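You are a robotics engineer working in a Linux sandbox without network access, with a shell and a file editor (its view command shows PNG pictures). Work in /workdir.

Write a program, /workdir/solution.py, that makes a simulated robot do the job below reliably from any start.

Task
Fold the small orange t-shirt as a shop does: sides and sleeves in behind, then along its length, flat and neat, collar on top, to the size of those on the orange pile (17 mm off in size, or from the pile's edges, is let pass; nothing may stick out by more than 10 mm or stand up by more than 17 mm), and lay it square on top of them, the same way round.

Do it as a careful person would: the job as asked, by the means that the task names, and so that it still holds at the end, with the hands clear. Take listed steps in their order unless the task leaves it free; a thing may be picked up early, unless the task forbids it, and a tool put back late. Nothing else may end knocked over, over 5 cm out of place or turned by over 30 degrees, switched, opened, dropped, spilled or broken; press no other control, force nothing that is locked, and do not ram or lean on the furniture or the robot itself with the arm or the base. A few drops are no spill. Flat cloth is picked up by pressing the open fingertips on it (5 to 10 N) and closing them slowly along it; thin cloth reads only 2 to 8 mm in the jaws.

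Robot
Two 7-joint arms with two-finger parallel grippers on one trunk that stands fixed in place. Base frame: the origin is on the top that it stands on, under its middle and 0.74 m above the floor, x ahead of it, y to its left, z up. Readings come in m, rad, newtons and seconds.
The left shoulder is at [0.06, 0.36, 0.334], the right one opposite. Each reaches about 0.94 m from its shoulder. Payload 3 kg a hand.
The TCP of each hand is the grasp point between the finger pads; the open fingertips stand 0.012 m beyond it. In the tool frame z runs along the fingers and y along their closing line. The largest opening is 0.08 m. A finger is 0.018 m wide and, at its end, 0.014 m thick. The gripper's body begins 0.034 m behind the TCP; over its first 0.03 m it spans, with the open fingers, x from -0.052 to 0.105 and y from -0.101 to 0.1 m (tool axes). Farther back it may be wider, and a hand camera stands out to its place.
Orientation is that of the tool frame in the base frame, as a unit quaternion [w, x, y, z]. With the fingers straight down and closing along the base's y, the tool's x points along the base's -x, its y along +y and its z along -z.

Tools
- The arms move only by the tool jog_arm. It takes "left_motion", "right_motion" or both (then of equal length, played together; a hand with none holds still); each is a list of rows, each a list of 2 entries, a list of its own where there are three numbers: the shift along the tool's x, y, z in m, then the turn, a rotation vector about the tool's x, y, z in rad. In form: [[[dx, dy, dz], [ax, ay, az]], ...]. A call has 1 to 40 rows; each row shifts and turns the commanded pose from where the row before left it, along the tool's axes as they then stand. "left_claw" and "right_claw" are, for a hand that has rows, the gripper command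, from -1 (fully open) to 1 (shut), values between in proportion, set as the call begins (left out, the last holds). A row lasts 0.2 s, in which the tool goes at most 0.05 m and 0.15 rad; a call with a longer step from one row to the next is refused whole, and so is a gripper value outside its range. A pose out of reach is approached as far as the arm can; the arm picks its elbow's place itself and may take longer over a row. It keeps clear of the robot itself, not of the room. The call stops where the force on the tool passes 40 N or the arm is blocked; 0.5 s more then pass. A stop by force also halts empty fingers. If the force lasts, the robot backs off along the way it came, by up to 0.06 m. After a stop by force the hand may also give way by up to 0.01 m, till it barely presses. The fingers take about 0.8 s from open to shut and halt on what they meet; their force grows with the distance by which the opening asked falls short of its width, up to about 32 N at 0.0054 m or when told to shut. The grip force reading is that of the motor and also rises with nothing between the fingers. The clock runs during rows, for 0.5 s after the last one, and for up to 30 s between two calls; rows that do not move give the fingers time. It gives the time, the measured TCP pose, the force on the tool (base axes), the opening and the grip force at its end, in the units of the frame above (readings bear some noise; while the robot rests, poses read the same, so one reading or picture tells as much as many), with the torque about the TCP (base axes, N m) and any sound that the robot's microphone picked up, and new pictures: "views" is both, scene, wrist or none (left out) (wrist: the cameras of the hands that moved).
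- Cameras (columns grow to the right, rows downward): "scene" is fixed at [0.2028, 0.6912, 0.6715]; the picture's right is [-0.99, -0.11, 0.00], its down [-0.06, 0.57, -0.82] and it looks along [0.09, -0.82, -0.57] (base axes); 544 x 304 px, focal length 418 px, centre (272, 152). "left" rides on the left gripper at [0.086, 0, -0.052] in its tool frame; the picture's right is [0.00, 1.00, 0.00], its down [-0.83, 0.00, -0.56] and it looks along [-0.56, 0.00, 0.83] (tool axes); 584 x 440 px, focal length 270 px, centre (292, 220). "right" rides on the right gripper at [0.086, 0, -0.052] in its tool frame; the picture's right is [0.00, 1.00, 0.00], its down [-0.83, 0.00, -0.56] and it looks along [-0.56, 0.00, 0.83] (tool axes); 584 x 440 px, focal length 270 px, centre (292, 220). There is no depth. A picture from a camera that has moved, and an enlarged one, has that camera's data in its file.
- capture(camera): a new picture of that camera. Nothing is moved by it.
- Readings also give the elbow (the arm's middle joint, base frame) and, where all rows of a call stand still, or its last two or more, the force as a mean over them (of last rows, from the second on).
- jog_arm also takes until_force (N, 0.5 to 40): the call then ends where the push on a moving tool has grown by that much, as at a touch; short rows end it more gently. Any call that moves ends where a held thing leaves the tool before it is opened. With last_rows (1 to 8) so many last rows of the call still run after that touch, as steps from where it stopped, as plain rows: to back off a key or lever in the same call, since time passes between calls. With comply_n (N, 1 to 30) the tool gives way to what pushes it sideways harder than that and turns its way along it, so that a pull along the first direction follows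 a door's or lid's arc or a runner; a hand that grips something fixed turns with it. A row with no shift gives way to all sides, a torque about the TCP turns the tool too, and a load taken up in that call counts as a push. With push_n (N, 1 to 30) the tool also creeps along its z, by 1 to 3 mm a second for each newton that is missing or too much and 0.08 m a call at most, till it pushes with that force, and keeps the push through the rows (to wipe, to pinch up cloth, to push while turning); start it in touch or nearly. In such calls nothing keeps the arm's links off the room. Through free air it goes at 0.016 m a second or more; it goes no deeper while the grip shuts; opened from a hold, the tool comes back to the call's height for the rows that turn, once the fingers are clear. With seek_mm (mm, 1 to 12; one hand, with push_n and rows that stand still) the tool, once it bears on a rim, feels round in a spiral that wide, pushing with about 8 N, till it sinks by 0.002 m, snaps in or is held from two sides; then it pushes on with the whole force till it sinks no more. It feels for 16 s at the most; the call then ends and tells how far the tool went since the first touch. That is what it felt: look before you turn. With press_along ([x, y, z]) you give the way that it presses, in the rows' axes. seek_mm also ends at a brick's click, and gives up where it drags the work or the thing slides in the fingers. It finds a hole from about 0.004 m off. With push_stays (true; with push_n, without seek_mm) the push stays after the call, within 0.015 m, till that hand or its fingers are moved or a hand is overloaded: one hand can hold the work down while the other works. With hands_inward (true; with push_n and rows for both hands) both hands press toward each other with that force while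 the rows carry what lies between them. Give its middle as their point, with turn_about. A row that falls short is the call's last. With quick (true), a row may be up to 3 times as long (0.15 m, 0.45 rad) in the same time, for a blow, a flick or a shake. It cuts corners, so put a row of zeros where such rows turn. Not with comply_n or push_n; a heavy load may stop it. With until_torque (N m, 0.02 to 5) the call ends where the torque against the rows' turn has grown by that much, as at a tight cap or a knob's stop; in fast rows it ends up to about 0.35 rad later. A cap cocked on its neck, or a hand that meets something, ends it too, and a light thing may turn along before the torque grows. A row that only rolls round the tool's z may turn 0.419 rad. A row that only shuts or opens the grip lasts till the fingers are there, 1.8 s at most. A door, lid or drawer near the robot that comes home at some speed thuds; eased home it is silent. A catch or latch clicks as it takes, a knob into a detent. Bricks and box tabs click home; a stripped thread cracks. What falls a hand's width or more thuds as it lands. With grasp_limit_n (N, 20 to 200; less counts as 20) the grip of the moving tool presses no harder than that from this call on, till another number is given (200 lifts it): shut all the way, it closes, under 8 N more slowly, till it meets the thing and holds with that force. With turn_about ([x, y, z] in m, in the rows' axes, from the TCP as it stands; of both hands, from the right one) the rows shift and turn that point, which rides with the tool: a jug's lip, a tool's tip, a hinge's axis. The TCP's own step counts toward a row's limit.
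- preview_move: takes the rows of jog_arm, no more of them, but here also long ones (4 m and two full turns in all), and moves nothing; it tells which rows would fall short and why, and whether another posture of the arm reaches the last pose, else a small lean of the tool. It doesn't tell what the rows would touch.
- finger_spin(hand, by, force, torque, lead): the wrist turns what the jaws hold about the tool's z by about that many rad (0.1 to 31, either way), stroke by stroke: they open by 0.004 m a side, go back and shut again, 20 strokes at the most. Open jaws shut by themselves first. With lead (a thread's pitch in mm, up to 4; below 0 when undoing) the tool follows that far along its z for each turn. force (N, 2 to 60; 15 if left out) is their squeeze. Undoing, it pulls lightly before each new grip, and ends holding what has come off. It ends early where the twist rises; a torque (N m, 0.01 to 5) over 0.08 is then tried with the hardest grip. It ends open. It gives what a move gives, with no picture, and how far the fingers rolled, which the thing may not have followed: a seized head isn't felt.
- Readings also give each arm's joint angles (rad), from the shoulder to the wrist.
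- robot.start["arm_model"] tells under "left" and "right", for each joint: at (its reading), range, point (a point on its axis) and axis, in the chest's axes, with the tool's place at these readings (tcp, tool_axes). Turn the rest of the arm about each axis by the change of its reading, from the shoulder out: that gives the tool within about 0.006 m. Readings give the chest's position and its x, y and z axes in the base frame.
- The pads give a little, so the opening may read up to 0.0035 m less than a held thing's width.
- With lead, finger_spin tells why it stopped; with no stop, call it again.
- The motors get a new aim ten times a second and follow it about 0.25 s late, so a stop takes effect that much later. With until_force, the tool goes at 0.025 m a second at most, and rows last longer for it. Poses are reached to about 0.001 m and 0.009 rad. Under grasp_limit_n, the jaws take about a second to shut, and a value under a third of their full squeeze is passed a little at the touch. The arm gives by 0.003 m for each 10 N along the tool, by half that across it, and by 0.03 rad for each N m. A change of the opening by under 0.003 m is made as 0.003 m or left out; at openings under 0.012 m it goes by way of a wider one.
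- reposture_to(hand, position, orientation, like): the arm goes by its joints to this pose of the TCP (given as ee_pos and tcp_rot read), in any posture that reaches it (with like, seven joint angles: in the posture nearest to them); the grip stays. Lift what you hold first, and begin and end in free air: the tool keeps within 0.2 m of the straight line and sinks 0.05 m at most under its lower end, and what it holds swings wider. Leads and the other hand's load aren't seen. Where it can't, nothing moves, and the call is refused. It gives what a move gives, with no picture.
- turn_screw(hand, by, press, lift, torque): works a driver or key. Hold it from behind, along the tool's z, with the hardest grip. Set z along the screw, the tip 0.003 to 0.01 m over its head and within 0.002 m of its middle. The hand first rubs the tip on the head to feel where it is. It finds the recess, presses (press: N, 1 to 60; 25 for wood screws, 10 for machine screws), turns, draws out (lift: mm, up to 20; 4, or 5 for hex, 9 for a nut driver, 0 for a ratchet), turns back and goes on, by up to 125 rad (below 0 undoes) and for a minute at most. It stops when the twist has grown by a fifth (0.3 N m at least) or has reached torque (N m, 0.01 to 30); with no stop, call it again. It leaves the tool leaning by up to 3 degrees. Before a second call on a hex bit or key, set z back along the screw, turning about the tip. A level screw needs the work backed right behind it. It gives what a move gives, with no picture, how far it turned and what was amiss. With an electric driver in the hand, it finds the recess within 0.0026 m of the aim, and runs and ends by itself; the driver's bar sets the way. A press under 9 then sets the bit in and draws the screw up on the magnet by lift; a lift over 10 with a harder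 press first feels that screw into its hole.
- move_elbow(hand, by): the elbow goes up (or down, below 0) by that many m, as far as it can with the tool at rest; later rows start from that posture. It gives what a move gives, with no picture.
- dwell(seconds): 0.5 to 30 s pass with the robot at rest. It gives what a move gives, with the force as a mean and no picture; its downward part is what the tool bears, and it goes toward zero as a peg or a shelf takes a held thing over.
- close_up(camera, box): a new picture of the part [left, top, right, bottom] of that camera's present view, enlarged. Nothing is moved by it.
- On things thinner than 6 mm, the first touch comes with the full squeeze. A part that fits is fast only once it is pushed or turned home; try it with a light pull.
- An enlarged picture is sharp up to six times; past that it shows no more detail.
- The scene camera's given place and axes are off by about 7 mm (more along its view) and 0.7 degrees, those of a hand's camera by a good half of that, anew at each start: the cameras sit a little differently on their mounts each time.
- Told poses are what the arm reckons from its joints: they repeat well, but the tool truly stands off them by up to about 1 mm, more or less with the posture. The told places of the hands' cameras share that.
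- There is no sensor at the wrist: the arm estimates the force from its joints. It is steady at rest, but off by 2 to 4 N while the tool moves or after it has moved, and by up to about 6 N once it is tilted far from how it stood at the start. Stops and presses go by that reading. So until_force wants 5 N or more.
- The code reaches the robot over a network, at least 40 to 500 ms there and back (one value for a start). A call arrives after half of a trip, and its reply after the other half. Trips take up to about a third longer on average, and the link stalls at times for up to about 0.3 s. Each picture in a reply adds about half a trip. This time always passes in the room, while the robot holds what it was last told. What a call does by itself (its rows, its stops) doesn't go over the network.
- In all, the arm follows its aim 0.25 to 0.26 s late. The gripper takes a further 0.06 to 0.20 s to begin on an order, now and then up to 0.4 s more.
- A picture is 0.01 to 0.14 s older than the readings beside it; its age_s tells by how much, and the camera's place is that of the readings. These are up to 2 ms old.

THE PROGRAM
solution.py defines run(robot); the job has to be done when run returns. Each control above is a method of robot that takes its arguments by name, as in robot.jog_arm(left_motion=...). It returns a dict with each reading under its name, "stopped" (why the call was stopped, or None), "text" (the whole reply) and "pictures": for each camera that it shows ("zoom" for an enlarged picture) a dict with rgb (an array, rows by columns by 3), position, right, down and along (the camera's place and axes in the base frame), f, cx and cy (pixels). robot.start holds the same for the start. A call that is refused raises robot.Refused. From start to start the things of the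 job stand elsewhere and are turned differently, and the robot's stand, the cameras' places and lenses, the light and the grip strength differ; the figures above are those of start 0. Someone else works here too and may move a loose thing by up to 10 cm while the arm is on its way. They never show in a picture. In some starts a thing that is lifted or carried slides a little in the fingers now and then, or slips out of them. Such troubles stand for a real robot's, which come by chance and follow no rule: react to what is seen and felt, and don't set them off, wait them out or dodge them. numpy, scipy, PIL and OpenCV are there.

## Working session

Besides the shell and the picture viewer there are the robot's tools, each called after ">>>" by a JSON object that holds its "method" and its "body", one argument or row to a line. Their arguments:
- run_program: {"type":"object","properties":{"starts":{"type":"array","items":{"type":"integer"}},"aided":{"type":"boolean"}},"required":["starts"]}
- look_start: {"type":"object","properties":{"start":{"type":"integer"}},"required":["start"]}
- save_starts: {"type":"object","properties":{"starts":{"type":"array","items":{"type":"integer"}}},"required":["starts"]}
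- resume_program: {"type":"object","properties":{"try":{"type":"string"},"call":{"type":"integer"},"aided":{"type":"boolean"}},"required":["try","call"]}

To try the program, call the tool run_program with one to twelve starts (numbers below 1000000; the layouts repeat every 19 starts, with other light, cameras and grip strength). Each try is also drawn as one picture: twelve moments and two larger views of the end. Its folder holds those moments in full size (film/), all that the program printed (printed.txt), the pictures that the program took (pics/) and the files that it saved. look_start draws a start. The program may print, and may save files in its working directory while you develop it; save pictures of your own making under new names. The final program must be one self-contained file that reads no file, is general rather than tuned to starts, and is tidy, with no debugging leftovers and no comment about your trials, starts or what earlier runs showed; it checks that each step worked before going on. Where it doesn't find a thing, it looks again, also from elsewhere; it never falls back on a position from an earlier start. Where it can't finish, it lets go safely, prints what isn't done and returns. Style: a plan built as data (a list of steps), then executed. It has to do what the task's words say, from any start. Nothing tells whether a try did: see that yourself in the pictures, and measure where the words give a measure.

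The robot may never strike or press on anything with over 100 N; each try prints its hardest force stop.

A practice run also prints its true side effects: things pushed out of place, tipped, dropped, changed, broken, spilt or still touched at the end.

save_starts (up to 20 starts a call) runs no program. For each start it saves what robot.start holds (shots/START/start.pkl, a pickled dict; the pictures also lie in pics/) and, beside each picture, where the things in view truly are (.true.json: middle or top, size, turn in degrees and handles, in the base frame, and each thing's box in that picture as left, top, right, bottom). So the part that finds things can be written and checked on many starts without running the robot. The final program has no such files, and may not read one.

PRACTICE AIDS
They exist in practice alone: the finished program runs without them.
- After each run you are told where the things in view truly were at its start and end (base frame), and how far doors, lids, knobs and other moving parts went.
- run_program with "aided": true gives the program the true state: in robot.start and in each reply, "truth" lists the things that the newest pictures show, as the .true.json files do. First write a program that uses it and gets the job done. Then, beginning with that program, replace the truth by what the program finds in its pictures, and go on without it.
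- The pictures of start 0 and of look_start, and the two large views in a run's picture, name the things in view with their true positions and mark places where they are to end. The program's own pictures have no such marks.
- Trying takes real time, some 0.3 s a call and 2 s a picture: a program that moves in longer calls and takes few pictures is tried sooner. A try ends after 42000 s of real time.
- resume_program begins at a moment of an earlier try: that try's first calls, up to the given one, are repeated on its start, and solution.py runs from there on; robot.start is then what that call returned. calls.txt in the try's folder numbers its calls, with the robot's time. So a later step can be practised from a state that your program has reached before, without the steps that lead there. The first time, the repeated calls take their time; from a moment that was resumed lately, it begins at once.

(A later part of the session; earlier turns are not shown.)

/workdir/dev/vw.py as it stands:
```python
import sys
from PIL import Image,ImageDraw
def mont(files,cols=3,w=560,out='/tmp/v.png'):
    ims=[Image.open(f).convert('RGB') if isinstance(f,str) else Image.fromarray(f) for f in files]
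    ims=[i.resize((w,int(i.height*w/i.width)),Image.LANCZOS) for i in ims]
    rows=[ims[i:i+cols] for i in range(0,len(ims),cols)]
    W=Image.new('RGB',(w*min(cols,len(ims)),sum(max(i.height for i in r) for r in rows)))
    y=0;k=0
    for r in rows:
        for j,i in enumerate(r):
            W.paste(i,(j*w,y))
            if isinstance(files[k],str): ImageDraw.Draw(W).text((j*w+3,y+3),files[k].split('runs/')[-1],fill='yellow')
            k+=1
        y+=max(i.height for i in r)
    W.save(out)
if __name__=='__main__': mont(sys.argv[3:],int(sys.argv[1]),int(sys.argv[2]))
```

>>> {"method": "run_program", "body": {
  "starts": [38,39,40,41,43,45,49,50,52,53,55,56],
  "aided": true
}}

```text
start 38: the program ran to its end; ended at 427 s after 192 calls; force stops 0; side effects: none; picture: runs/049_start38/film.png
truly, at the start (base frame, m): small orange t-shirt middle [0.178, 0.033, 0.022], its own corners (two of the hem, then the upper outer ends) [[0.227, 0.007, 0.003], [0.171, 0.033, 0.002], [0.208, 0.097, 0.001], [0.113, -0.072, 0.002]], the middle of its top edge [0.122, 0.048, 0.002], 22% lying open; folded orange t-shirt middle [0.448, 0.304, 0.037], turned 57.0 degrees; folded orange t-shirt middle [0.432, 0.303, 0.016], turned 54.0 degrees; shirt board middle [0.441, 0.303, 0.003], turned 55.0 degrees
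truly, at the end (base frame, m): small orange t-shirt middle [0.471, 0.333, 0.062], its own corners (two of the hem, then the upper outer ends) [[0.345, 0.31, 0.049], [0.429, 0.431, 0.049], [0.401, 0.342, 0.054], [0.482, 0.384, 0.073]], the middle of its top edge [0.382, 0.403, 0.052], 27% lying open; folded orange t-shirt middle [0.462, 0.321, 0.037], turned 58.0 degrees; folded orange t-shirt middle [0.446, 0.319, 0.016], turned 56.0 degrees; shirt board middle [0.455, 0.32, 0.003], turned 57.0 degrees

start 39: the program ran to its end; ended at 611 s after 310 calls; force stops 0; side effects: kt board was pushed out of place; picture: runs/049_start39/film.png
truly, at the start (base frame, m): small orange t-shirt middle [0.265, 0.038, 0.022], its own corners (two of the hem, then the upper outer ends) [[0.316, 0.015, 0.003], [0.258, 0.037, 0.002], [0.291, 0.103, 0.001], [0.207, -0.071, 0.002]], the middle of its top edge [0.209, 0.049, 0.002], 22% lying open; folded orange t-shirt middle [0.531, 0.274, 0.037], turned 51.0 degrees; folded orange t-shirt middle [0.517, 0.276, 0.016], turned 49.0 degrees; shirt board middle [0.524, 0.274, 0.003], turned 50.0 degrees
truly, at the end (base frame, m): small orange t-shirt middle [0.312, 0.151, 0.008], its own corners (two of the hem, then the upper outer ends) [[0.533, 0.176, 0.002], [0.426, 0.261, 0.026], [0.257, 0.063, 0.011], [0.332, -0.001, 0.001]], the middle of its top edge [0.121, 0.108, 0.002], 57% lying open; folded orange t-shirt middle [0.61, 0.372, 0.037], turned 52.0 degrees; folded orange t-shirt middle [0.595, 0.373, 0.016], turned 50.0 degrees; shirt board middle [0.603, 0.372, 0.003], turned 51.0 degrees

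start 40: the program ran to its end; ended at 215 s after 102 calls; force stops 0; side effects: kt tee is still touched; picture: runs/049_start40/film.png
truly, at the start (base frame, m): small orange t-shirt middle [0.333, 0.108, 0.022], its own corners (two of the hem, then the upper outer ends) [[0.388, 0.105, 0.003], [0.326, 0.104, 0.002], [0.332, 0.178, 0.001], [0.319, -0.015, 0.001]], the middle of its top edge [0.276, 0.097, 0.002], 22% lying open; folded orange t-shirt middle [0.67, 0.362, 0.037], turned 23.0 degrees; folded orange t-shirt middle [0.661, 0.365, 0.016], turned 20.0 degrees; shirt board middle [0.664, 0.365, 0.003], turned 22.0 degrees
truly, at the end (base frame, m): small orange t-shirt middle [0.393, -0.005, 0.014], its own corners (two of the hem, then the upper outer ends) [[0.28, -0.056, 0.01], [0.336, -0.097, 0.013], [0.343, 0.008, 0.016], [0.44, -0.042, 0.005]], the middle of its top edge [0.315, -0.082, 0.002], 25% lying open

start 41: the program ran to its end; ended at 274 s after 128 calls; force stops 0; side effects: kt board was pushed out of place; kt tee is still touched; picture: runs/049_start41/film.png
truly, at the start (base frame, m): small orange t-shirt middle [0.41, 0.063, 0.022], its own corners (two of the hem, then the upper outer ends) [[0.465, 0.068, 0.003], [0.404, 0.059, 0.002], [0.401, 0.133, 0.001], [0.411, -0.06, 0.002]], the middle of its top edge [0.355, 0.046, 0.002], 21% lying open; folded orange t-shirt middle [0.593, 0.224, 0.037], turned 37.0 degrees; folded orange t-shirt middle [0.588, 0.234, 0.016], turned 35.0 degrees; shirt board middle [0.586, 0.225, 0.003], turned 36.0 degrees
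truly, at the end (base frame, m): small orange t-shirt middle [0.389, -0.003, 0.014], its own corners (two of the hem, then the upper outer ends) [[0.31, -0.07, 0.005], [0.279, -0.061, 0.012], [0.448, -0.031, 0.009], [0.335, 0.018, 0.017]], the middle of its top edge [0.304, -0.062, 0.002], 23% lying open

start 43: the program ran to its end; ended at 209 s after 105 calls; force stops 0; side effects: kt tee is still touched; picture: runs/049_start43/film.png
truly, at the start (base frame, m): small orange t-shirt middle [0.418, 0.038, 0.022], its own corners (two of the hem, then the upper outer ends) [[0.462, 0.005, 0.003], [0.411, 0.039, 0.002], [0.456, 0.097, 0.001], [0.337, -0.055, 0.002]], the middle of its top edge [0.365, 0.062, 0.002], 22% lying open; folded orange t-shirt middle [0.731, 0.302, 0.037], turned 65.0 degrees; folded orange t-shirt middle [0.719, 0.302, 0.016], turned 63.0 degrees; shirt board middle [0.725, 0.3, 0.003], turned 64.0 degrees
truly, at the end (base frame, m): small orange t-shirt middle [0.39, 0.001, 0.013], its own corners (two of the hem, then the upper outer ends) [[0.265, -0.045, 0.009], [0.31, -0.067, 0.005], [0.322, 0.029, 0.018], [0.443, -0.025, 0.012]], the middle of its top edge [0.318, -0.071, 0.002], 24% lying open

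start 45: the program ran to its end; ended at 478 s after 222 calls; force stops 0; side effects: none; picture: runs/049_start45/film.png
truly, at the start (base frame, m): small orange t-shirt middle [0.294, 0.146, 0.022], its own corners (two of the hem, then the upper outer ends) [[0.35, 0.141, 0.003], [0.288, 0.143, 0.002], [0.298, 0.216, 0.001], [0.274, 0.025, 0.002]], the middle of its top edge [0.237, 0.139, 0.002], 22% lying open; folded orange t-shirt middle [0.537, 0.405, 0.037], turned 27.0 degrees; folded orange t-shirt middle [0.529, 0.41, 0.016], turned 24.0 degrees; shirt board middle [0.53, 0.407, 0.003], turned 26.0 degrees
truly, at the end (base frame, m): small orange t-shirt middle [0.554, 0.424, 0.06], its own corners (two of the hem, then the upper outer ends) [[0.41, 0.441, 0.037], [0.586, 0.535, 0.043], [0.496, 0.477, 0.053], [0.548, 0.474, 0.059]], the middle of its top edge [0.498, 0.509, 0.052], 30% lying open; folded orange t-shirt middle [0.547, 0.418, 0.037], turned 33.0 degrees; folded orange t-shirt middle [0.54, 0.428, 0.016], turned 29.0 degrees; shirt board middle [0.539, 0.423, 0.003], turned 31.0 degrees

start 49: the program ran to its end; ended at 234 s after 109 calls; force stops 0; side effects: none; picture: runs/049_start49/film.png
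truly, at the start (base frame, m): small orange t-shirt middle [0.405, 0.122, 0.022], its own corners (two of the hem, then the upper outer ends) [[0.457, 0.103, 0.003], [0.398, 0.12, 0.002], [0.424, 0.189, 0.001], [0.356, 0.009, 0.002]], the middle of its top edge [0.347, 0.129, 0.002], 22% lying open; folded orange t-shirt middle [0.634, 0.386, 0.037], turned 60.0 degrees; folded orange t-shirt middle [0.618, 0.384, 0.016], turned 57.0 degrees; shirt board middle [0.627, 0.384, 0.003], turned 59.0 degrees
truly, at the end (base frame, m): small orange t-shirt middle [0.384, 0.001, 0.014], its own corners (two of the hem, then the upper outer ends) [[0.268, -0.049, 0.012], [0.37, -0.103, 0.015], [0.33, 0.023, 0.022], [0.436, -0.031, 0.012]], the middle of its top edge [0.308, -0.076, 0.002], 25% lying open

start 50: the program ran to its end; ended at 671 s after 323 calls; force stops 0; side effects: kt board was pushed out of place; picture: runs/049_start50/film.png
truly, at the start (base frame, m): small orange t-shirt middle [0.2, 0.043, 0.022], its own corners (two of the hem, then the upper outer ends) [[0.254, 0.033, 0.003], [0.193, 0.041, 0.002], [0.209, 0.113, 0.001], [0.168, -0.076, 0.002]], the middle of its top edge [0.142, 0.041, 0.002], 22% lying open; folded orange t-shirt middle [0.488, 0.31, 0.037], turned 55.0 degrees; folded orange t-shirt middle [0.471, 0.309, 0.016], turned 52.0 degrees; shirt board middle [0.481, 0.309, 0.003], turned 54.0 degrees
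truly, at the end (base frame, m): small orange t-shirt middle [0.354, 0.03, 0.014], its own corners (two of the hem, then the upper outer ends) [[0.24, -0.024, 0.009], [0.33, -0.077, 0.016], [0.305, 0.038, 0.011], [0.408, 0.012, 0.007]], the middle of its top edge [0.269, -0.039, 0.002], 26% lying open

start 52: the program ran to its end; ended at 413 s after 212 calls; force stops 0; side effects: none; picture: runs/049_start52/film.png
truly, at the start (base frame, m): small orange t-shirt middle [0.248, 0.156, 0.022], its own corners (two of the hem, then the upper outer ends) [[0.298, 0.132, 0.003], [0.241, 0.155, 0.002], [0.275, 0.22, 0.001], [0.187, 0.049, 0.002]], the middle of its top edge [0.192, 0.169, 0.002], 22% lying open; folded orange t-shirt middle [0.51, 0.29, 0.037], turned 60.0 degrees; folded orange t-shirt middle [0.494, 0.288, 0.016], turned 58.0 degrees; shirt board middle [0.503, 0.289, 0.003], turned 59.0 degrees
truly, at the end (base frame, m): small orange t-shirt middle [0.517, 0.29, 0.062], its own corners (two of the hem, then the upper outer ends) [[0.41, 0.285, 0.068], [0.473, 0.372, 0.055], [0.44, 0.264, 0.063], [0.526, 0.33, 0.07]], the middle of its top edge [0.412, 0.332, 0.05], 27% lying open; folded orange t-shirt middle [0.512, 0.289, 0.037], turned 65.0 degrees; folded orange t-shirt middle [0.499, 0.289, 0.016], turned 62.0 degrees; shirt board middle [0.505, 0.289, 0.003], turned 63.0 degrees

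start 53: the program ran to its end; ended at 662 s after 297 calls; force stops 0; side effects: kt tee is still touched; picture: runs/049_start53/film.png
truly, at the start (base frame, m): small orange t-shirt middle [0.289, 0.151, 0.022], its own corners (two of the hem, then the upper outer ends) [[0.342, 0.134, 0.003], [0.282, 0.149, 0.002], [0.307, 0.219, 0.001], [0.244, 0.036, 0.002]], the middle of its top edge [0.232, 0.156, 0.002], 22% lying open; folded orange t-shirt middle [0.561, 0.423, 0.037], turned 66.0 degrees; folded orange t-shirt middle [0.549, 0.423, 0.016], turned 63.0 degrees; shirt board middle [0.554, 0.421, 0.003], turned 65.0 degrees
truly, at the end (base frame, m): small orange t-shirt middle [0.301, -0.094, 0.391], its own corners (two of the hem, then the upper outer ends) [[0.31, -0.144, 0.148], [0.337, -0.086, 0.25], [0.352, -0.104, 0.523], [0.233, -0.093, 0.264]], the middle of its top edge [0.254, -0.059, 0.521], 11% lying open; folded orange t-shirt middle [0.569, 0.443, 0.037], turned 67.0 degrees; folded orange t-shirt middle [0.558, 0.443, 0.016], turned 64.0 degrees; shirt board middle [0.563, 0.441, 0.003], turned 66.0 degrees

start 55: the program ran to its end; ended at 496 s after 268 calls; force stops 1, the hardest at 54 N; side effects: kt board was pushed out of place; picture: runs/049_start55/film.png
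truly, at the start (base frame, m): small orange t-shirt middle [0.276, 0.008, 0.022], its own corners (two of the hem, then the upper outer ends) [[0.331, -0.005, 0.003], [0.27, 0.006, 0.002], [0.288, 0.077, 0.001], [0.241, -0.11, 0.002]], the middle of its top edge [0.219, 0.008, 0.002], 22% lying open; folded orange t-shirt middle [0.623, 0.245, 0.037], turned 28.0 degrees; folded orange t-shirt middle [0.616, 0.251, 0.016], turned 25.0 degrees; shirt board middle [0.617, 0.247, 0.003], turned 27.0 degrees
truly, at the end (base frame, m): small orange t-shirt middle [0.347, 0.04, 0.013], its own corners (two of the hem, then the upper outer ends) [[0.391, -0.03, 0.016], [0.445, 0.012, 0.008], [0.342, -0.017, 0.012], [0.399, 0.055, 0.014]], the middle of its top edge [0.412, -0.042, 0.002], 25% lying open; folded orange t-shirt middle [0.712, 0.294, 0.037], turned 32.0 degrees; folded orange t-shirt middle [0.706, 0.301, 0.016], turned 29.0 degrees; shirt board middle [0.705, 0.296, 0.003], turned 30.0 degrees

start 56: the program ran to its end; ended at 656 s after 302 calls; force stops 0; side effects: kt board was pushed out of place; picture: runs/049_start56/film.png
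truly, at the start (base frame, m): small orange t-shirt middle [0.213, -0.051, 0.022], its own corners (two of the hem, then the upper outer ends) [[0.262, -0.078, 0.003], [0.206, -0.051, 0.002], [0.243, 0.012, 0.001], [0.147, -0.155, 0.002]], the middle of its top edge [0.157, -0.035, 0.002], 22% lying open; folded orange t-shirt middle [0.422, 0.192, 0.037], turned 57.0 degrees; folded orange t-shirt middle [0.406, 0.19, 0.016], turned 54.0 degrees; shirt board middle [0.415, 0.191, 0.003], turned 56.0 degrees
truly, at the end (base frame, m): small orange t-shirt middle [0.293, 0.071, 0.006], its own corners (two of the hem, then the upper outer ends) [[0.436, 0.282, 0.015], [0.526, 0.085, 0.002], [0.307, -0.135, 0.003], [0.247, -0.001, 0.006]], the middle of its top edge [0.106, -0.01, 0.006], 73% lying open; folded orange t-shirt middle [0.552, 0.408, 0.037], turned 60.0 degrees; folded orange t-shirt middle [0.536, 0.406, 0.016], turned 57.0 degrees; shirt board middle [0.545, 0.406, 0.003], turned 58.0 degrees
```

```bash
cd /workdir; for d in runs/049*; do echo $d; grep -E "PRINT|flat |strip|END|lowest|corner |laid|note" $d/log.txt | grep -v "STEP\|pic " | sed -e 's/array//g; s/  */ /g; s/\[ /[/g; s/ \]/]/g' | cut -c1-170 | head -40; done
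```

```text
runs/049_start38
 lowest [-0.034 -0.019 -0.508] -150
 corner [0.404 -0.128 0.] 41 angle 120 cuff False span 0.351 yaw 195
 note 61 move_elbow ['left hand out of reach, approached as far as the arm can: row 1']
 note 64 jog_arm ['right hand out of reach, approached as far as the arm can: row 5 (row 5: joint 1, 2 at its end (1 is at the shoulder); short by 0.021 m and 0.0 rad)']
 corner [0.206 -0.146 0.] 147 angle 114 cuff True span 0.278 yaw 195
 flat [0.541 -0.12 0.] 175.1 [0.007 -0.136] [0.333 -0.244] it lies face up
 flat [0.531 -0.12 0.] 168.1 [0.01 -0.179] [0.322 -0.25] 
 strip [0.484 -0.23 0.] 179.7 [0.433 0.165]
 strip [0.364 -0.234 0.] 179.4 [0.215 0.17]
 strip [0.268 -0.12 0.] 273.7 [0.216 0.17]
 laid [-0.003 0.003] [-0.006 -0.006 0.08 0.027] summit [-0.108 -0.048] 0.119 pile [0.553 -0.1 0.] 104 [0.232 0.191]
 laid [-0.003 0.005] [-0.003 -0.005 0.088 0.026] summit [-0.108 -0.048] 0.119 pile [0.553 -0.1 0.] 104 [0.232 0.191]
 laid [-0.003 0.004] [-0.002 -0.005 0.088 0.025] summit [-0.108 -0.048] 0.119 pile [0.553 -0.1 0.] 104 [0.232 0.191]
 laid [-0.003 0.005] [-0.003 -0.005 0.089 0.025] summit [-0.108 -0.046] 0.119 pile [0.553 -0.1 0.] 104 [0.232 0.191]
PRINT The shirt is folded and lies on the pile.
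END real 2728
runs/049_start39
 note 28 jog_arm ["right hand out of reach, approached as far as the arm can: row 2 (row 2: the arm can't take that pose from this posture; short by 0.017 m and 0.0 rad)"
PRINT Could not pick it up by a sleeve: a hand did not get to its place.
 note 32 jog_arm ['right hand out of reach, approached as far as the arm can: row 1 (row 1: joint 1 at its end (1 is at the shoulder); short by 0.031 m and 0.0 rad)']
PRINT While letting go: a hand did not get to its place
 note 36 jog_arm ['right hand out of reach, approached as far as the arm can: row 1 (row 1: joint 1, 4 at its end (1 is at the shoulder); short by 0.044 m and 0.0 rad)']
PRINT While letting go: a hand did not get to its place
 note 40 jog_arm ['right hand out of reach, approached as far as the arm can: row 1 (row 1: joint 1, 4 at its end (1 is at the shoulder); short by 0.043 m and 0.0 rad)']
PRINT While letting go: a hand did not get to its place
 lowest [0.003 -0.018 -0.398] -82
 corner [0.402 -0.208 0.] 21 angle 120 cuff False span 0.258 yaw 175
PRINT Could not take the corner of its hem: the right hand does not hold a sleeve's end.
 lowest [-0.043 0.006 -0.481] 172
 corner [0.398 -0.175 0.] 32 angle 145 cuff False span 0.319 yaw 150
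 note 111 move_elbow ['left hand out of reach, approached as far as the arm can: row 1']
 note 114 jog_arm ['right hand out of reach, approached as far as the arm can: row 5 (row 5: joint 1, 2 at its end (1 is at the shoulder); short by 0.009 m and 0.0 rad)']
 corner [0.377 -0.111 0.] 148 angle 142 cuff False span 0.106 yaw 150
PRINT Could not take the other sleeve: the left hand does not hold the hem's corner.
 lowest [-0.002 -0.012 -0.48] -99
 corner [0.371 -0.181 0.] 29 angle 113 cuff False span 0.287 yaw 189
 note 157 move_elbow ['left hand out of reach, approached as far as the arm can: row 1']
 note 160 jog_arm ['right hand out of reach, approached as far as the arm can: row 5 (row 5: joint 1, 2 at its end (1 is at the shoulder); short by 0.01 m and 0.0 rad)']
 corner [0.344 -0.213 0.] 176 angle 125 cuff False span 0.198 yaw 189
PRINT Could not take the other sleeve: the left hand does not hold the hem's corner.
 lowest [0.012 -0.022 -0.479] -61
 corner [0.4 -0.141 0.] 50 angle 109 cuff False span 0.334 yaw 10
 note 201 move_elbow ['left hand out of reach, approached as far as the arm can: row 1']
 note 202 jog_arm ["stopped in row 17 (right hand): the force on the tool changed by as much as was asked; the commanded pose now lies on the row's line, as far along as 
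 corner [0.32 -0.147 0.] 170 angle 127 cuff False span 0.174 yaw 10
PRINT Could not take the other sleeve: the left hand does not hold the hem's corner.
 lowest [-0.023 -0.049 -0.501] -116
 corner [0.433 -0.151 0.] 27 angle 93 cuff False span 0.372 yaw 65
 note 247 move_elbow ['left hand out of reach, approached as far as the arm can: row 1']
 corner [0.206 -0.144 0.] 146 angle 112 cuff True span 0.277 yaw 65
 flat [0.506 -0.154 0.] 170.2 [0.045 -0.094] [0.286 -0.246] its length is off, the fold is crooked, the hem's corner is tucked in, the sleeve is not spread
 flat [0.527 -0.157 0.] 164.3 [-0.016 -0.081] [0.224 -0.197] it lies face up, its length is off, the fold is crooked, the fold is off its line, the hem's corner is tucked
 flat [0.527 -0.156 0.] 164.5 [-0.015 -0.082] [0.224 -0.197] it lies face up, its length is off, the fold is crooked, the fold is off its line, the hem's corner is tucked
 flat [0.51 -0.149 0.] 166.8 [0.036 -0.1] [0.29 -0.203] the fold is crooked, the fold is off its line, the hem's corner is tucked in, the sleeve is not spread
 flat [0.51 -0.151 0.] 166.5 [0.037 -0.099] [0.29 -0.203] the fold is crooked, the fold is off its line, the hem's corner is tucked in, the sleeve is not spread
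END real 4340
runs/049_start40
 lowest [-0.011 -0.038 -0.517] -105
 corner [0.411 -0.148 0.] 47 angle 120 cuff False span 0.371 yaw 59
 note 45 move_elbow ['left hand out of reach, approached as far as the arm can: row 1']
 corner [0.21 -0.145 0.] 145 angle 117 cuff True span 0.273 yaw 59
 flat [0.536 -0.159 0.] 177.1 [0.015 -0.153] [0.347 -0.243] it lies face up, the sleeve is not spread
 flat [0.525 -0.176 0.] 166.5 [0.02 -0.176] [0.326 -0.237] 
 strip [0.491 -0.277 0.] 178.8 [0.433 0.178]
 note 101 jog_arm ['left hand out of reach, approached as far as the arm can: row 2 (row 2: the arm would meet the other arm; short by 0.011 m and 0.0 rad)']
PRINT Could not fold it along its length: a hand did not get to its place.
END real 1580
runs/049_start41
 lowest [-0.007 -0.051 -0.515] -98
 corner [0.42 -0.161 0.] 35 angle 106 cuff False span 0.371 yaw 58
 note 55 move_elbow ['left hand out of reach, approached as far as the arm can: row 1']
 corner [0.196 -0.154 0.] 144 angle 116 cuff True span 0.289 yaw 58
 flat [0.531 -0.19 0.] 170.9 [-0.003 -0.142] [0.317 -0.237] it lies face up
 flat [0.517 -0.174 0.] 167.3 [0.01 -0.168] [0.33 -0.229] the sleeve is not spread
 flat [0.517 -0.174 0.] 167.3 [0.011 -0.17] [0.329 -0.23] the sleeve is not spread
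 flat [0.526 -0.173 0.] 168.6 [0.015 -0.17] [0.333 -0.226] 
 strip [0.486 -0.272 0.] 179.8 [0.42 0.157]
 note 127 jog_arm ['left hand out of reach, approached as far as the arm can: row 2 (row 2: the arm would meet the other arm; short by 0.01 m and 0.0 rad)']
PRINT Could not fold it along its length: a hand did not get to its place.
END real 2039
runs/049_start43
 lowest [-0.042 -0.031 -0.512] -144
 corner [0.435 -0.165 0.] 33 angle 111 cuff False span 0.383 yaw 195
 note 45 move_elbow ['left hand out of reach, approached as far as the arm can: row 1']
 corner [0.204 -0.151 0.] 150 angle 118 cuff True span 0.281 yaw 195
 flat [0.541 -0.167 0.] 175.2 [0.018 -0.163] [0.333 -0.261] it lies face up
 flat [0.528 -0.166 0.] 168.6 [0.011 -0.174] [0.346 -0.248] 
 strip [0.498 -0.276 0.] 179.7 [0.438 0.171]
 note 104 jog_arm ['left hand out of reach, approached as far as the arm can: row 2 (row 2: the arm would meet the other arm; short by 0.011 m and 0.0 rad)']
PRINT Could not fold it along its length: a hand did not get to its place.
END real 1589
runs/049_start45
 lowest [-0.001 -0.045 -0.515] -92
 corner [0.428 -0.137 0.] 36 angle 119 cuff False span 0.370 yaw 42
 note 55 move_elbow ['left hand out of reach, approached as far as the arm can: row 1']
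 corner [0.207 -0.145 0.] 147 angle 115 cuff True span 0.278 yaw 42
 flat [0.535 -0.12 0.] 176.5 [0.019 -0.168] [0.337 -0.258] it lies face up
 flat [0.526 -0.128 0.] 168.4 [0.007 -0.17] [0.331 -0.254] 
 strip [0.484 -0.234 0.] 179.6 [0.43 0.166]
 strip [0.369 -0.229 0.] 181.1 [0.22 0.17]
 strip [0.269 -0.124 0.] 272.7 [0.217 0.172]
 laid [-0.002 0.005] [0.064 0.013 0.086 0.032] summit [-0.104 0.006] 0.119 pile [0.594 -0.074 0.] 75 [0.226 0.189]
 laid [-0.001 0.004] [0.04 0.01 0.086 0.029] summit [-0.104 0.022] 0.119 pile [0.594 -0.074 0.] 75 [0.226 0.189]
 laid [0. 0.004] [0.041 0.009 0.087 0.028] summit [-0.104 0.008] 0.119 pile [0.594 -0.074 0.] 75 [0.226 0.189]
 laid [0.002 0.002] [0.033 0.008 0.084 0.028] summit [-0.104 0.046] 0.119 pile [0.594 -0.074 0.] 75 [0.226 0.189]
PRINT The shirt is folded and lies on the pile.
END real 2726
runs/049_start49
 lowest [0.023 -0.034 -0.526] -56
 corner [0.422 -0.145 0.] 42 angle 111 cuff False span 0.381 yaw 6
 note 45 move_elbow ['left hand out of reach, approached as far as the arm can: row 1']
 corner [0.214 -0.145 0.] 149 angle 115 cuff True span 0.269 yaw 6
 flat [0.525 -0.172 0.] 174.8 [0.012 -0.153] [0.339 -0.239] it lies face up
 flat [0.52 -0.17 0.] 169.3 [0.021 -0.181] [0.332 -0.233] 
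 strip [0.486 -0.275 0.] 178.7 [0.429 0.169]
 note 104 jog_arm ['left hand out of reach, approached as far as the arm can: row 4 (row 4: the arm would meet the other arm; short by 0.013 m and 0.0 rad)']
 strip [0.368 -0.271 0.] 178.9 [0.213 0.168]
PRINT Could not turn the folded shirt: the folded shirt measures 0.213 by 0.168 m.
END real 1720
runs/049_start50
PRINT Could not pick it up by a sleeve: the fingers did not get hold of the cloth.
 lowest [-0.016 -0.03 -0.506] -119
 corner [0.409 -0.138 0.] 37 angle 120 cuff False span 0.354 yaw 68
 note 73 move_elbow ['left hand out of reach, approached as far as the arm can: row 1']
 corner [0.199 -0.147 0.] 147 angle 116 cuff True span 0.285 yaw 68
 flat [0.532 -0.123 0.] 176.2 [0.015 -0.109] [0.325 -0.233] it lies face up, the fold is crooked, the sleeve is not spread
 flat [0.517 -0.134 0.] 168.3 [0.034 -0.164] [0.283 -0.211] the fold is crooked, the hem's corner is tucked in
 flat [0.517 -0.133 0.] 168.6 [0.035 -0.165] [0.285 -0.21] the fold is crooked, the hem's corner is tucked in
 flat [0.515 -0.132 0.] 170.9 [0.029 -0.174] [0.312 -0.205] it lies face up, the fold is crooked, the hem's corner is tucked in
 flat [0.516 -0.132 0.] 170.8 [0.029 -0.172] [0.311 -0.204] it lies face up, the fold is crooked, the hem's corner is tucked in
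 flat [0.513 -0.136 0.] 170.2 [0.032 -0.157] [0.298 -0.189] the fold is crooked, the hem's corner is tucked in
PRINT Could not take the other side: the fold is crooked, the hem's corner is tucked in.
 lowest [-0.01 -0.009 -0.437] -138
 corner [0.416 -0.181 0.] 31 angle 133 cuff False span 0.304 yaw 135
 note 175 move_elbow ['left hand out of reach, approached as far as the arm can: row 1']
 note 178 jog_arm ['right hand out of reach, approached as far as the arm can: row 5 (row 5: joint 1, 2 at its end (1 is at the shoulder); short by 0.011 m and 0.0 rad)']
 corner [0.224 -0.143 0.] 141 angle 127 cuff False span 0.260 yaw 135
PRINT Could not take the other sleeve: the left hand does not hold the hem's corner.
 lowest [0.047 -0.051 -0.478] -47
 corner [0.42 -0.168 0.] 8 angle 112 cuff True span 0.336 yaw 129
PRINT Could not take the corner of its hem: the right hand does not hold a sleeve's end.
 lowest [-0.008 -0.042 -0.507] -101
 corner [0.404 -0.162 0.] 22 angle 94 cuff False span 0.337 yaw 49
 note 249 move_elbow ['left hand out of reach, approached as far as the arm can: row 1']
 corner [0.223 -0.17 0.] 149 angle 116 cuff True span 0.271 yaw 49
 flat [0.522 -0.146 0.] 172.0 [0.019 -0.157] [0.3 -0.245] the fold is crooked
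 flat [0.513 -0.139 0.] 166.9 [0.016 -0.177] [0.322 -0.228] it lies face up
 flat [0.513 -0.139 0.] 166.8 [0.015 -0.177] [0.322 -0.228] it lies face up
 flat [0.513 -0.133 0.] 169.3 [0.017 -0.166] [0.322 -0.207] 
 strip [0.48 -0.232 0.] 179.7 [0.414 0.161]
END real 4252
runs/049_start52
 note 28 jog_arm ['right hand out of reach, approached as far as the arm can: row 4 (row 4: joint 1 at its end (1 is at the shoulder); short by 0.011 m and 0.0 rad)']
PRINT Could not pick it up by a sleeve: a hand did not get to its place.
 note 32 jog_arm ['right hand out of reach, approached as far as the arm can: row 1 (row 1: joint 1 at its end (1 is at the shoulder); short by 0.044 m and 0.0 rad)']
PRINT While letting go: a hand did not get to its place
 note 36 jog_arm ['right hand out of reach, approached as far as the arm can: row 1 (row 1: joint 1 at its end (1 is at the shoulder); short by 0.044 m and 0.0 rad)']
PRINT While letting go: a hand did not get to its place
 note 40 jog_arm ['right hand out of reach, approached as far as the arm can: row 1 (row 1: joint 1 at its end (1 is at the shoulder); short by 0.044 m and 0.0 rad)']
PRINT While letting go: a hand did not get to its place
 lowest [0.04 0.018 -0.5] 24
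 corner [0.391 -0.157 0.] 30 angle 112 cuff False span 0.333 yaw 25
 note 81 move_elbow ['left hand out of reach, approached as far as the arm can: row 1']
 corner [0.206 -0.169 0.] 149 angle 114 cuff True span 0.285 yaw 25
 flat [0.543 -0.142 0.] 173.5 [0.003 -0.149] [0.321 -0.252] it lies face up
 flat [0.522 -0.14 0.] 168.2 [0.012 -0.179] [0.332 -0.248] 
 strip [0.487 -0.231 0.] 181.2 [0.428 0.163]
 strip [0.366 -0.224 0.] 181.3 [0.216 0.171]
 strip [0.266 -0.122 0.] 273.8 [0.214 0.174]
 laid [-0.004 0.004] [0.008 -0.004 0.036 0.01] summit [-0.104 -0.036] 0.119 pile [0.566 -0.16 0.] 110 [0.226 0.186]
 laid [-0.003 0.002] [0.021 -0.002 0.027 0.007] summit [-0.104 -0.032] 0.119 pile [0.566 -0.16 0.] 110 [0.226 0.186]
 laid [-0.003 0.003] [0.021 -0.001 0.026 0.007] summit [-0.104 -0.034] 0.119 pile [0.566 -0.16 0.] 110 [0.226 0.186]
 laid [-0.003 0.002] [0.023 -0.001 0.025 0.007] summit [-0.104 -0.014] 0.119 pile [0.566 -0.16 0.] 110 [0.226 0.186]
PRINT The shirt is folded and lies on the pile.
END real 2761
runs/049_start53
 lowest [-0.022 -0.043 -0.513] -117
 corner [0.42 -0.123 0.] 45 angle 113 cuff False span 0.366 yaw 66
 note 55 move_elbow ['left hand out of reach, approached as far as the arm can: row 1']
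 corner [0.2 -0.149 0.] 149 angle 117 cuff True span 0.284 yaw 66
 flat [0.537 -0.12 0.] 176.9 [0.005 -0.121] [0.333 -0.243] it lies face up, the fold is crooked, the sleeve is not spread
 flat [0.525 -0.126 0.] 168.1 [0.028 -0.182] [0.295 -0.227] the fold is crooked, the hem's corner is tucked in
 flat [0.525 -0.126 0.] 167.9 [0.028 -0.182] [0.295 -0.228] the fold is crooked, the hem's corner is tucked in
 flat [0.523 -0.126 0.] 170.6 [0.042 -0.18] [0.312 -0.204] the fold is crooked, the hem's corner is tucked in
 flat [0.523 -0.126 0.] 170.6 [0.041 -0.18] [0.313 -0.204] the fold is crooked, the hem's corner is tucked in
 flat [0.518 -0.134 0.] 166.8 [0.035 -0.186] [0.297 -0.215] the fold is crooked, the hem's corner is tucked in
PRINT Could not take the other side: the fold is crooked, the hem's corner is tucked in.
 lowest [-0.035 -0.002 -0.474] -177
 corner [0.432 -0.174 0.] 17 angle 128 cuff False span 0.340 yaw 195
 note 155 move_elbow ['left hand out of reach, approached as far as the arm can: row 1']
 note 158 jog_arm ['right hand out of reach, approached as far as the arm can: row 5 (row 5: joint 1, 2 at its end (1 is at the shoulder); short by 0.021 m and 0.0 rad)']
 corner [0.342 -0.163 0.] 149 angle 175 cuff False span 0.165 yaw 195
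PRINT Could not take the other sleeve: the left hand does not hold the hem's corner.
 lowest [-0.048 -0.006 -0.496] -173
 corner [0.374 -0.211 0.] 27 angle 119 cuff False span 0.286 yaw 195
 lowest [0.02 -0.044 -0.496] -66
 corner [0.36 -0.125 0.] 31 angle 108 cuff False span 0.314 yaw -29
 note 211 move_elbow ['left hand out of reach, approached as far as the arm can: row 1']
 corner [0.312 -0.225 0.] 166 angle 133 cuff False span 0.228 yaw -29
 flat [0.492 -0.143 0.] 172.0 [0.062 -0.125] [0.252 -0.18] it lies face up, its length is off, the fold is crooked, the hem's corner is tucked in, the sleeve is not sprea
PRINT Could not take it by the hem and the shoulder: the shirt has not opened out.
 lowest [-0.013 0.015 -0.419] 130
 corner [0.391 -0.134 0.] 50 angle 131 cuff False span 0.288 yaw 195
 note 268 jog_arm ["stopped in row 23 (right hand): the force on the tool changed by as much as was asked; the commanded pose now lies on the row's line, as far along as 
 corner [0.395 -0.083 0.] 137 angle 146 cuff False span 0.078 yaw 195
PRINT Could not take the other sleeve: the left hand does not hold the hem's corner.
END real 4206
runs/049_start55
PRINT Could not pick it up by a sleeve: the fingers did not get hold of the cloth.
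PRINT Could not pick it up by a sleeve: the fingers did not get hold of the cloth.
 lowest [0.015 0.056 -0.307] 75
 corner [0.437 -0.167 0.] 38 angle 135 cuff False span 0.259 yaw 195
PRINT Could not take the corner of its hem: the right hand does not hold a sleeve's end.
 lowest [-0.026 -0.022 -0.477] -140
 corner [0.412 -0.188 0.] 17 angle 100 cuff False span 0.336 yaw 93
 note 113 move_elbow ['left hand out of reach, approached as far as the arm can: row 1']
 corner [0.298 -0.22 0.] 156 angle 122 cuff False span 0.236 yaw 93
PRINT Could not take the other sleeve: the left hand does not hold the hem's corner.
 lowest [-0.022 0.047 -0.485] 115
 corner [0.402 -0.178 0.] 36 angle 122 cuff False span 0.336 yaw -18
 note 159 move_elbow ['left hand out of reach, approached as far as the arm can: row 1']
 corner [0.239 -0.155 0.] 145 angle 115 cuff True span 0.249 yaw -18
PRINT Could not take the other sleeve: the left hand does not hold the hem's corner.
 lowest [-0.014 0.039 -0.506] 110
 corner [0.406 -0.158 0.] 40 angle 110 cuff False span 0.359 yaw -5
 note 203 move_elbow ['left hand out of reach, approached as far as the arm can: row 1']
 corner [0.241 -0.161 0.] 144 angle 120 cuff True span 0.249 yaw -5
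 flat [0.527 -0.182 0.] 173.2 [0.014 -0.151] [0.306 -0.23] 
 flat [0.527 -0.183 0.] 172.9 [0.013 -0.151] [0.305 -0.23] 
 strip [0.474 -0.269 0.] 180.0 [0.4 0.174]
 strip [0.372 -0.272 0.] 175.4 [0.207 0.181]
 note 267 jog_arm ['stopped in row 6 (left hand): the force on the tool passed its limit at 54 N (the readings are from after the stop); the commanded pose is now the mea
PRINT Could not bring the pile within reach: the arm was stopped: stopped in row 6 (left hand): the force on the tool passed its limit at 54 N (the readings are from afte
END real 3414
runs/049_start56
 note 19 jog_arm ["stopped in row 9 (right hand): the force on the tool changed by as much as was asked; the commanded pose now lies on the row's line, as far along as th
 note 34 jog_arm ['right hand out of reach, approached as far as the arm can: row 2 (row 2: joint 1 at its end (1 is at the shoulder); short by 0.016 m and 0.0 rad)']
PRINT Could not pick it up by a sleeve: a hand did not get to its place.
 note 38 jog_arm ['right hand out of reach, approached as far as the arm can: row 1 (row 1: joint 1 at its end (1 is at the shoulder); short by 0.035 m and 0.0 rad)']
PRINT While letting go: a hand did not get to its place
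 note 42 jog_arm ['right hand out of reach, approached as far as the arm can: row 1 (row 1: joint 1 at its end (1 is at the shoulder); short by 0.034 m and 0.0 rad)']
 note 43 move_elbow ['right hand out of reach, approached as far as the arm can: row 1']
 note 44 jog_arm ['right hand out of reach, approached as far as the arm can: row 1 (row 1: joint 1 at its end (1 is at the shoulder); short by 0.033 m and 0.105 rad)']
 note 45 move_elbow ['right hand out of reach, approached as far as the arm can: row 1']
 note 46 jog_arm ['right hand out of reach, approached as far as the arm can: row 1 (row 1: joint 1 at its end (1 is at the shoulder); short by 0.033 m and 0.105 rad)']
PRINT While letting go: a hand did not get to its place
 note 50 jog_arm ['right hand out of reach, approached as far as the arm can: row 1 (row 1: joint 1 at its end (1 is at the shoulder); short by 0.034 m and 0.0 rad)']
 note 51 move_elbow ['right hand out of reach, approached as far as the arm can: row 1']
 note 52 jog_arm ['right hand out of reach, approached as far as the arm can: row 1 (row 1: joint 1 at its end (1 is at the shoulder); short by 0.034 m and 0.052 rad)']
 note 53 move_elbow ['right hand out of reach, approached as far as the arm can: row 1']
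 note 54 jog_arm ['right hand out of reach, approached as far as the arm can: row 1 (row 1: joint 1 at its end (1 is at the shoulder); short by 0.033 m and 0.052 rad)']
PRINT While letting go: a hand did not get to its place
 lowest [0.017 -0.036 -0.485] -64
 corner [0.421 -0.175 0.] 19 angle 118 cuff False span 0.355 yaw 96
 note 95 move_elbow ['left hand out of reach, approached as far as the arm can: row 1']
 corner [0.22 -0.166 0.] 150 angle 112 cuff True span 0.271 yaw 96
PRINT Could not take the other sleeve: the left hand does not hold the hem's corner.
 lowest [0.004 0.034 -0.503] 83
 corner [0.403 -0.198 0.] 12 angle 114 cuff False span 0.338 yaw 195
 note 139 move_elbow ['left hand out of reach, approached as far as the arm can: row 1']
 corner [0.24 -0.156 0.] 141 angle 115 cuff True span 0.250 yaw 195
 flat [0.493 -0.2 0.] 167.4 [0.019 -0.138] [0.267 -0.238] its length is off, the fold is off its line, the sleeve is not spread
 flat [0.497 -0.181 0.] 165.1 [0.012 -0.152] [0.318 -0.234] it lies face up, the fold is crooked
 flat [0.497 -0.181 0.] 165.2 [0.012 -0.152] [0.318 -0.233] it lies face up, the fold is crooked
 flat [0.49 -0.174 0.] 166.8 [0.025 -0.179] [0.328 -0.224] the fold is crooked, the hem's corner is tucked in
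 flat [0.49 -0.174 0.] 166.8 [0.025 -0.179] [0.328 -0.224] the fold is crooked, the hem's corner is tucked in
 flat [0.488 -0.176 0.] 168.4 [0.026 -0.181] [0.324 -0.208] it lies face up, the fold is crooked, the hem's corner is tucked in
PRINT Could not take the other side: it lies face up, the fold is crooked, the hem's corner is tucked in.
 lowest [0.057 -0.003 -0.515] -3
 corner [0.399 -0.119 0.] 43 angle 102 cuff False span 0.376 yaw -8
 note 239 move_elbow ['left hand out of reach, approached as far as the arm can: row 1']
 corner [0.205 -0.16 0.] 144 angle 114 cuff True span 0.283 yaw -8
 flat [0.505 -0.179 0.] 173.6 [-0. -0.133] [0.33 -0.229] it lies face up
 flat [0.492 -0.17 0.] 166.8 [0.032 -0.189] [0.342 -0.237] the fold is off its line, the hem's corner is tucked in
 flat [0.492 -0.171 0.] 166.7 [0.032 -0.188] [0.342 -0.237] the fold is off its line, the hem's corner is tucked in
```

```bash
cd /workdir; ls runs/049_start38/*.pkl | xargs -n1 basename | tr '\n' ' '; python3 dev/v2.py 4 400 o 0.32 -0.22 0.26 0.006 $(for s in 38 45 52; do ls runs/049_start$s/*take_shoulder.pkl runs/049_start$s/*take_free_side.pkl runs/049_start$s/*fold_hem_up.pkl runs/049_start$s/*turn_packet.pkl | sort; done)
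```

```text
01_survey.pkl 02_align_cameras.pkl 03_align_cameras.pkl 04_align_cameras.pkl 05_align_cameras.pkl 06_bring_into_reach.pkl 07_pick_up.pkl 08_pick_up.pkl 09_make_room.pkl 10_make_room.pkl 11_see_hanging.pkl 12_see_hanging.pkl 13_take_hem_corner.pkl 14_take_other_sleeve.pkl 15_take_shoulder.pkl 16_take_free_side.pkl 17_fold_hem_up.pkl 18_turn_packet.pkl 19_fetch_board.pkl 20_fetch_board.pkl 21_fetch_board.pkl 22_take_fold.pkl 23_check_pile.pkl 24_check_pile.pkl 25_check_pile.pkl 26_check_pile.pkl 27_check_pile.pkl 28_check_pile.pkl 29_check_pile.pkl 30_check_pile.pkl 31_side.pkl 
```

View /tmp/v.png

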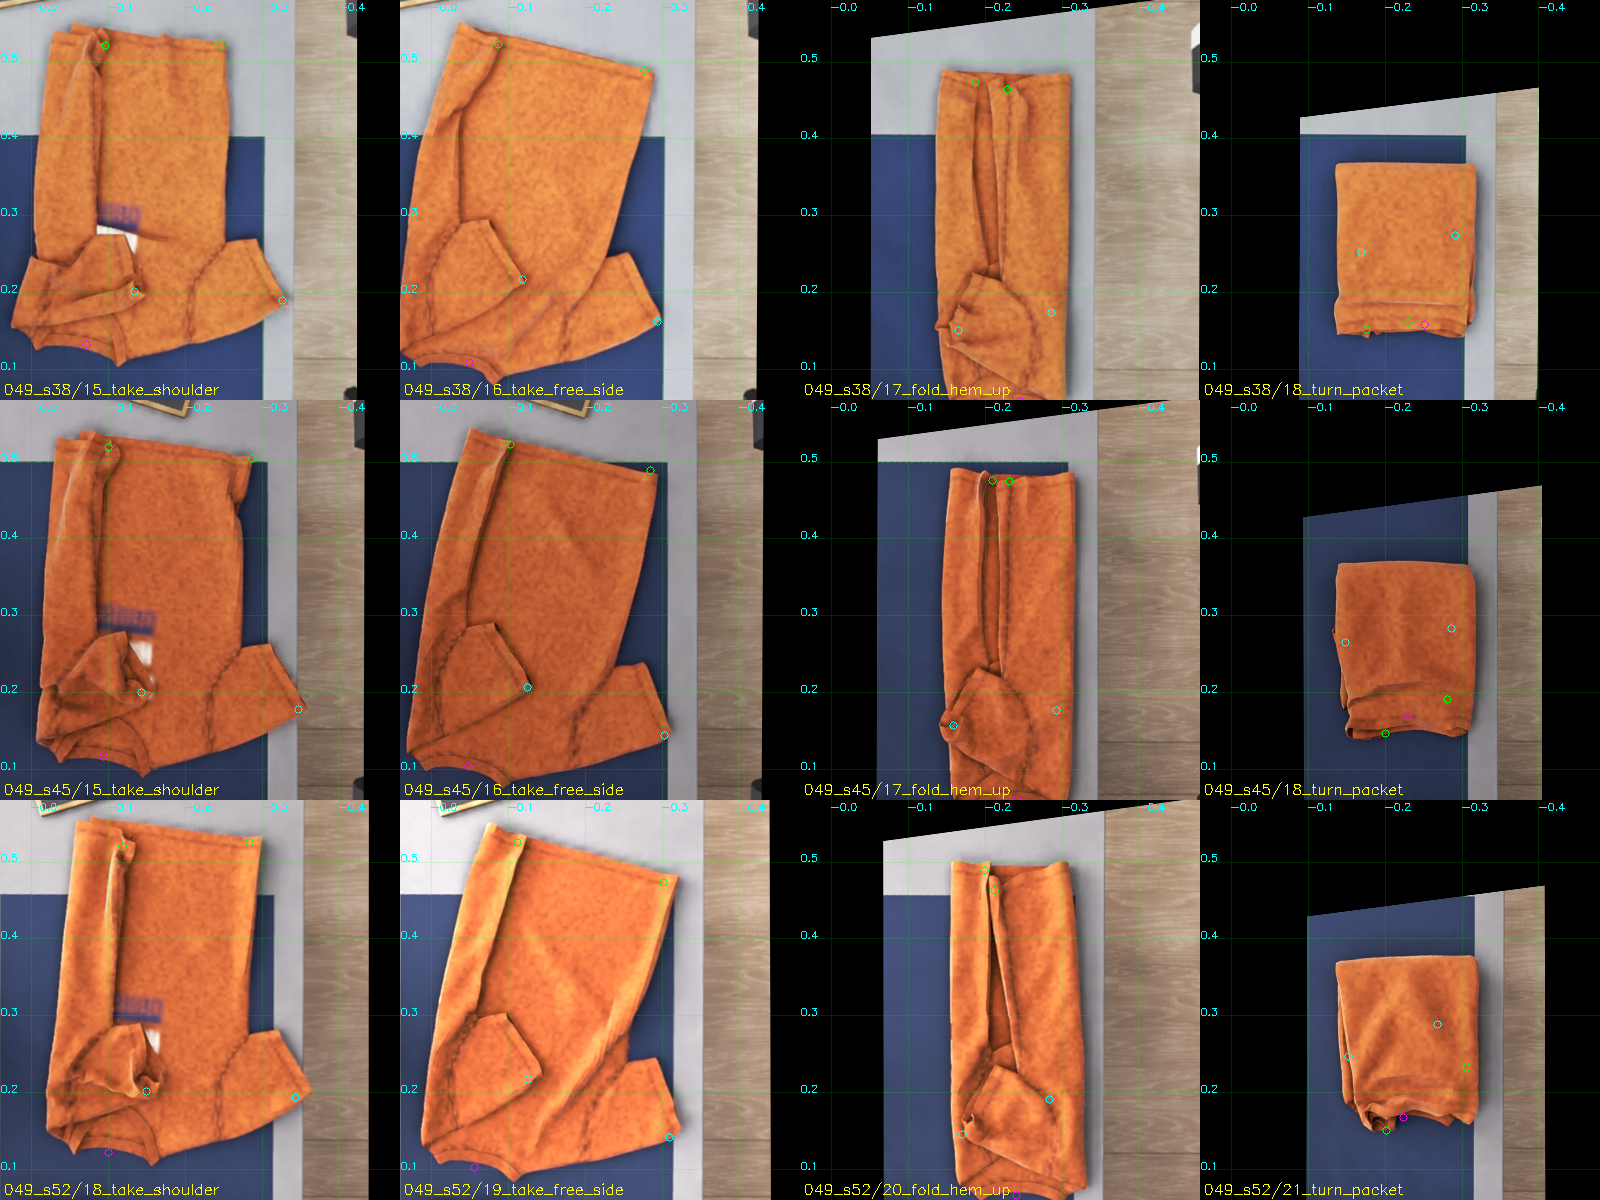

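```bash
cd /workdir; python3 dev/v2.py 4 440 $(for s in 38 45 52; do ls runs/049_start$s/*check_pile.pkl | head -2; ls runs/049_start$s/*check_pile.pkl | tail -1; ls runs/049_start$s/*side.pkl | tail -1; done); for s in 38 45 52; do grep -A30 "STEP lay_on_pile" runs/049_start$s/log.txt | grep -E "pic|snap|STEP" | cut -c1-100; done
```

```text
STEP lay_on_pile call 150 t=335 real 2394 ('l', 0.0023) ('r', 0.004)
STEP check_pile call 157 t=355 real 2561
   pic 23_check_pile open 0.27 top 0.091 corners [[ 0.464 -0.024  0.049] [ 0.614 -0.002  0.049] [ 0.
   pic 24_check_pile open 0.27 top 0.091 corners [[ 0.464 -0.024  0.049] [ 0.614 -0.002  0.049] [ 0.
   pic 25_check_pile open 0.27 top 0.092 corners [[ 0.464 -0.024  0.049] [ 0.61   0.001  0.05 ] [ 0.
   pic 26_check_pile open 0.27 top 0.092 corners [[ 0.464 -0.024  0.049] [ 0.61   0.001  0.05 ] [ 0.
   pic 27_check_pile open 0.27 top 0.091 corners [[ 0.463 -0.025  0.049] [ 0.609  0.001  0.049] [ 0.
   pic 28_check_pile open 0.27 top 0.091 corners [[ 0.463 -0.025  0.049] [ 0.609  0.001  0.049] [ 0.
   pic 29_check_pile open 0.27 top 0.091 corners [[ 0.463 -0.025  0.049] [ 0.608  0.001  0.049] [ 0.
   pic 30_check_pile open 0.27 top 0.091 corners [[ 0.463 -0.025  0.049] [ 0.608  0.001  0.049] [ 0.
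STEP return_board call 188 t=418 real 2717
   snap side open 0.27 top 0.091 corners [[ 0.463 -0.025  0.049] [ 0.608  0.001  0.049] [ 0.525 -0.0
STEP lay_on_pile call 147 t=322 real 2247 ('l', 0.0029) ('r', 0.0032)
STEP check_pile call 154 t=342 real 2414
   pic 23_check_pile open 0.30 top 0.081 corners [[ 0.521  0.047  0.038] [ 0.709 -0.025  0.045] [ 0.
   pic 24_check_pile open 0.30 top 0.081 corners [[ 0.521  0.047  0.038] [ 0.709 -0.025  0.045] [ 0.
   pic 25_check_pile open 0.30 top 0.082 corners [[ 0.522  0.047  0.04 ] [ 0.706 -0.024  0.043] [ 0.
   pic 26_check_pile open 0.30 top 0.082 corners [[ 0.522  0.047  0.04 ] [ 0.706 -0.024  0.043] [ 0.
   pic 27_check_pile open 0.30 top 0.082 corners [[ 0.519  0.044  0.039] [ 0.706 -0.024  0.042] [ 0.
   pic 28_check_pile open 0.30 top 0.082 corners [[ 0.519  0.044  0.039] [ 0.706 -0.024  0.042] [ 0.
   pic 29_check_pile open 0.30 top 0.082 corners [[ 0.517  0.042  0.037] [ 0.706 -0.025  0.042] [ 0.
   pic 30_check_pile open 0.30 top 0.082 corners [[ 0.517  0.042  0.037] [ 0.706 -0.025  0.042] [ 0.
STEP return_board call 206 t=445 real 2676
   snap side open 0.30 top 0.082 corners [[ 0.517  0.042  0.037] [ 0.706 -0.025  0.042] [ 0.602  0.0
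   pic 32_return_board open 0.30 top 0.082 corners [[ 0.517  0.042  0.037] [ 0.706 -0.025  0.042] [ 
   pic 33_return_board open 0.30 top 0.082 corners [[ 0.602  0.022  0.037] [ 0.793 -0.036  0.043] [ 
STEP lay_on_pile call 170 t=327 real 2473 ('l', 0.0051) ('r', 0.0046)
STEP check_pile call 177 t=346 real 2644
   pic 26_check_pile open 0.28 top 0.085 corners [[ 0.494 -0.086  0.068] [ 0.601 -0.071  0.055] [ 0.
   pic 27_check_pile open 0.28 top 0.085 corners [[ 0.494 -0.086  0.068] [ 0.601 -0.071  0.055] [ 0.
   pic 28_check_pile open 0.27 top 0.085 corners [[ 0.492 -0.088  0.068] [ 0.599 -0.071  0.055] [ 0.
   pic 29_check_pile open 0.27 top 0.085 corners [[ 0.492 -0.088  0.068] [ 0.599 -0.071  0.055] [ 0.
   pic 30_check_pile open 0.27 top 0.085 corners [[ 0.491 -0.088  0.068] [ 0.598 -0.071  0.055] [ 0.
   pic 31_check_pile open 0.27 top 0.085 corners [[ 0.491 -0.088  0.068] [ 0.598 -0.071  0.055] [ 0.
   pic 32_check_pile open 0.27 top 0.085 corners [[ 0.491 -0.088  0.068] [ 0.598 -0.071  0.055] [ 0.
   pic 33_check_pile open 0.27 top 0.085 corners [[ 0.491 -0.088  0.068] [ 0.598 -0.071  0.055] [ 0.
STEP return_board call 208 t=404 real 2752
   snap side open 0.27 top 0.085 corners [[ 0.491 -0.088  0.068] [ 0.598 -0.071  0.055] [ 0.498 -0.1
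```

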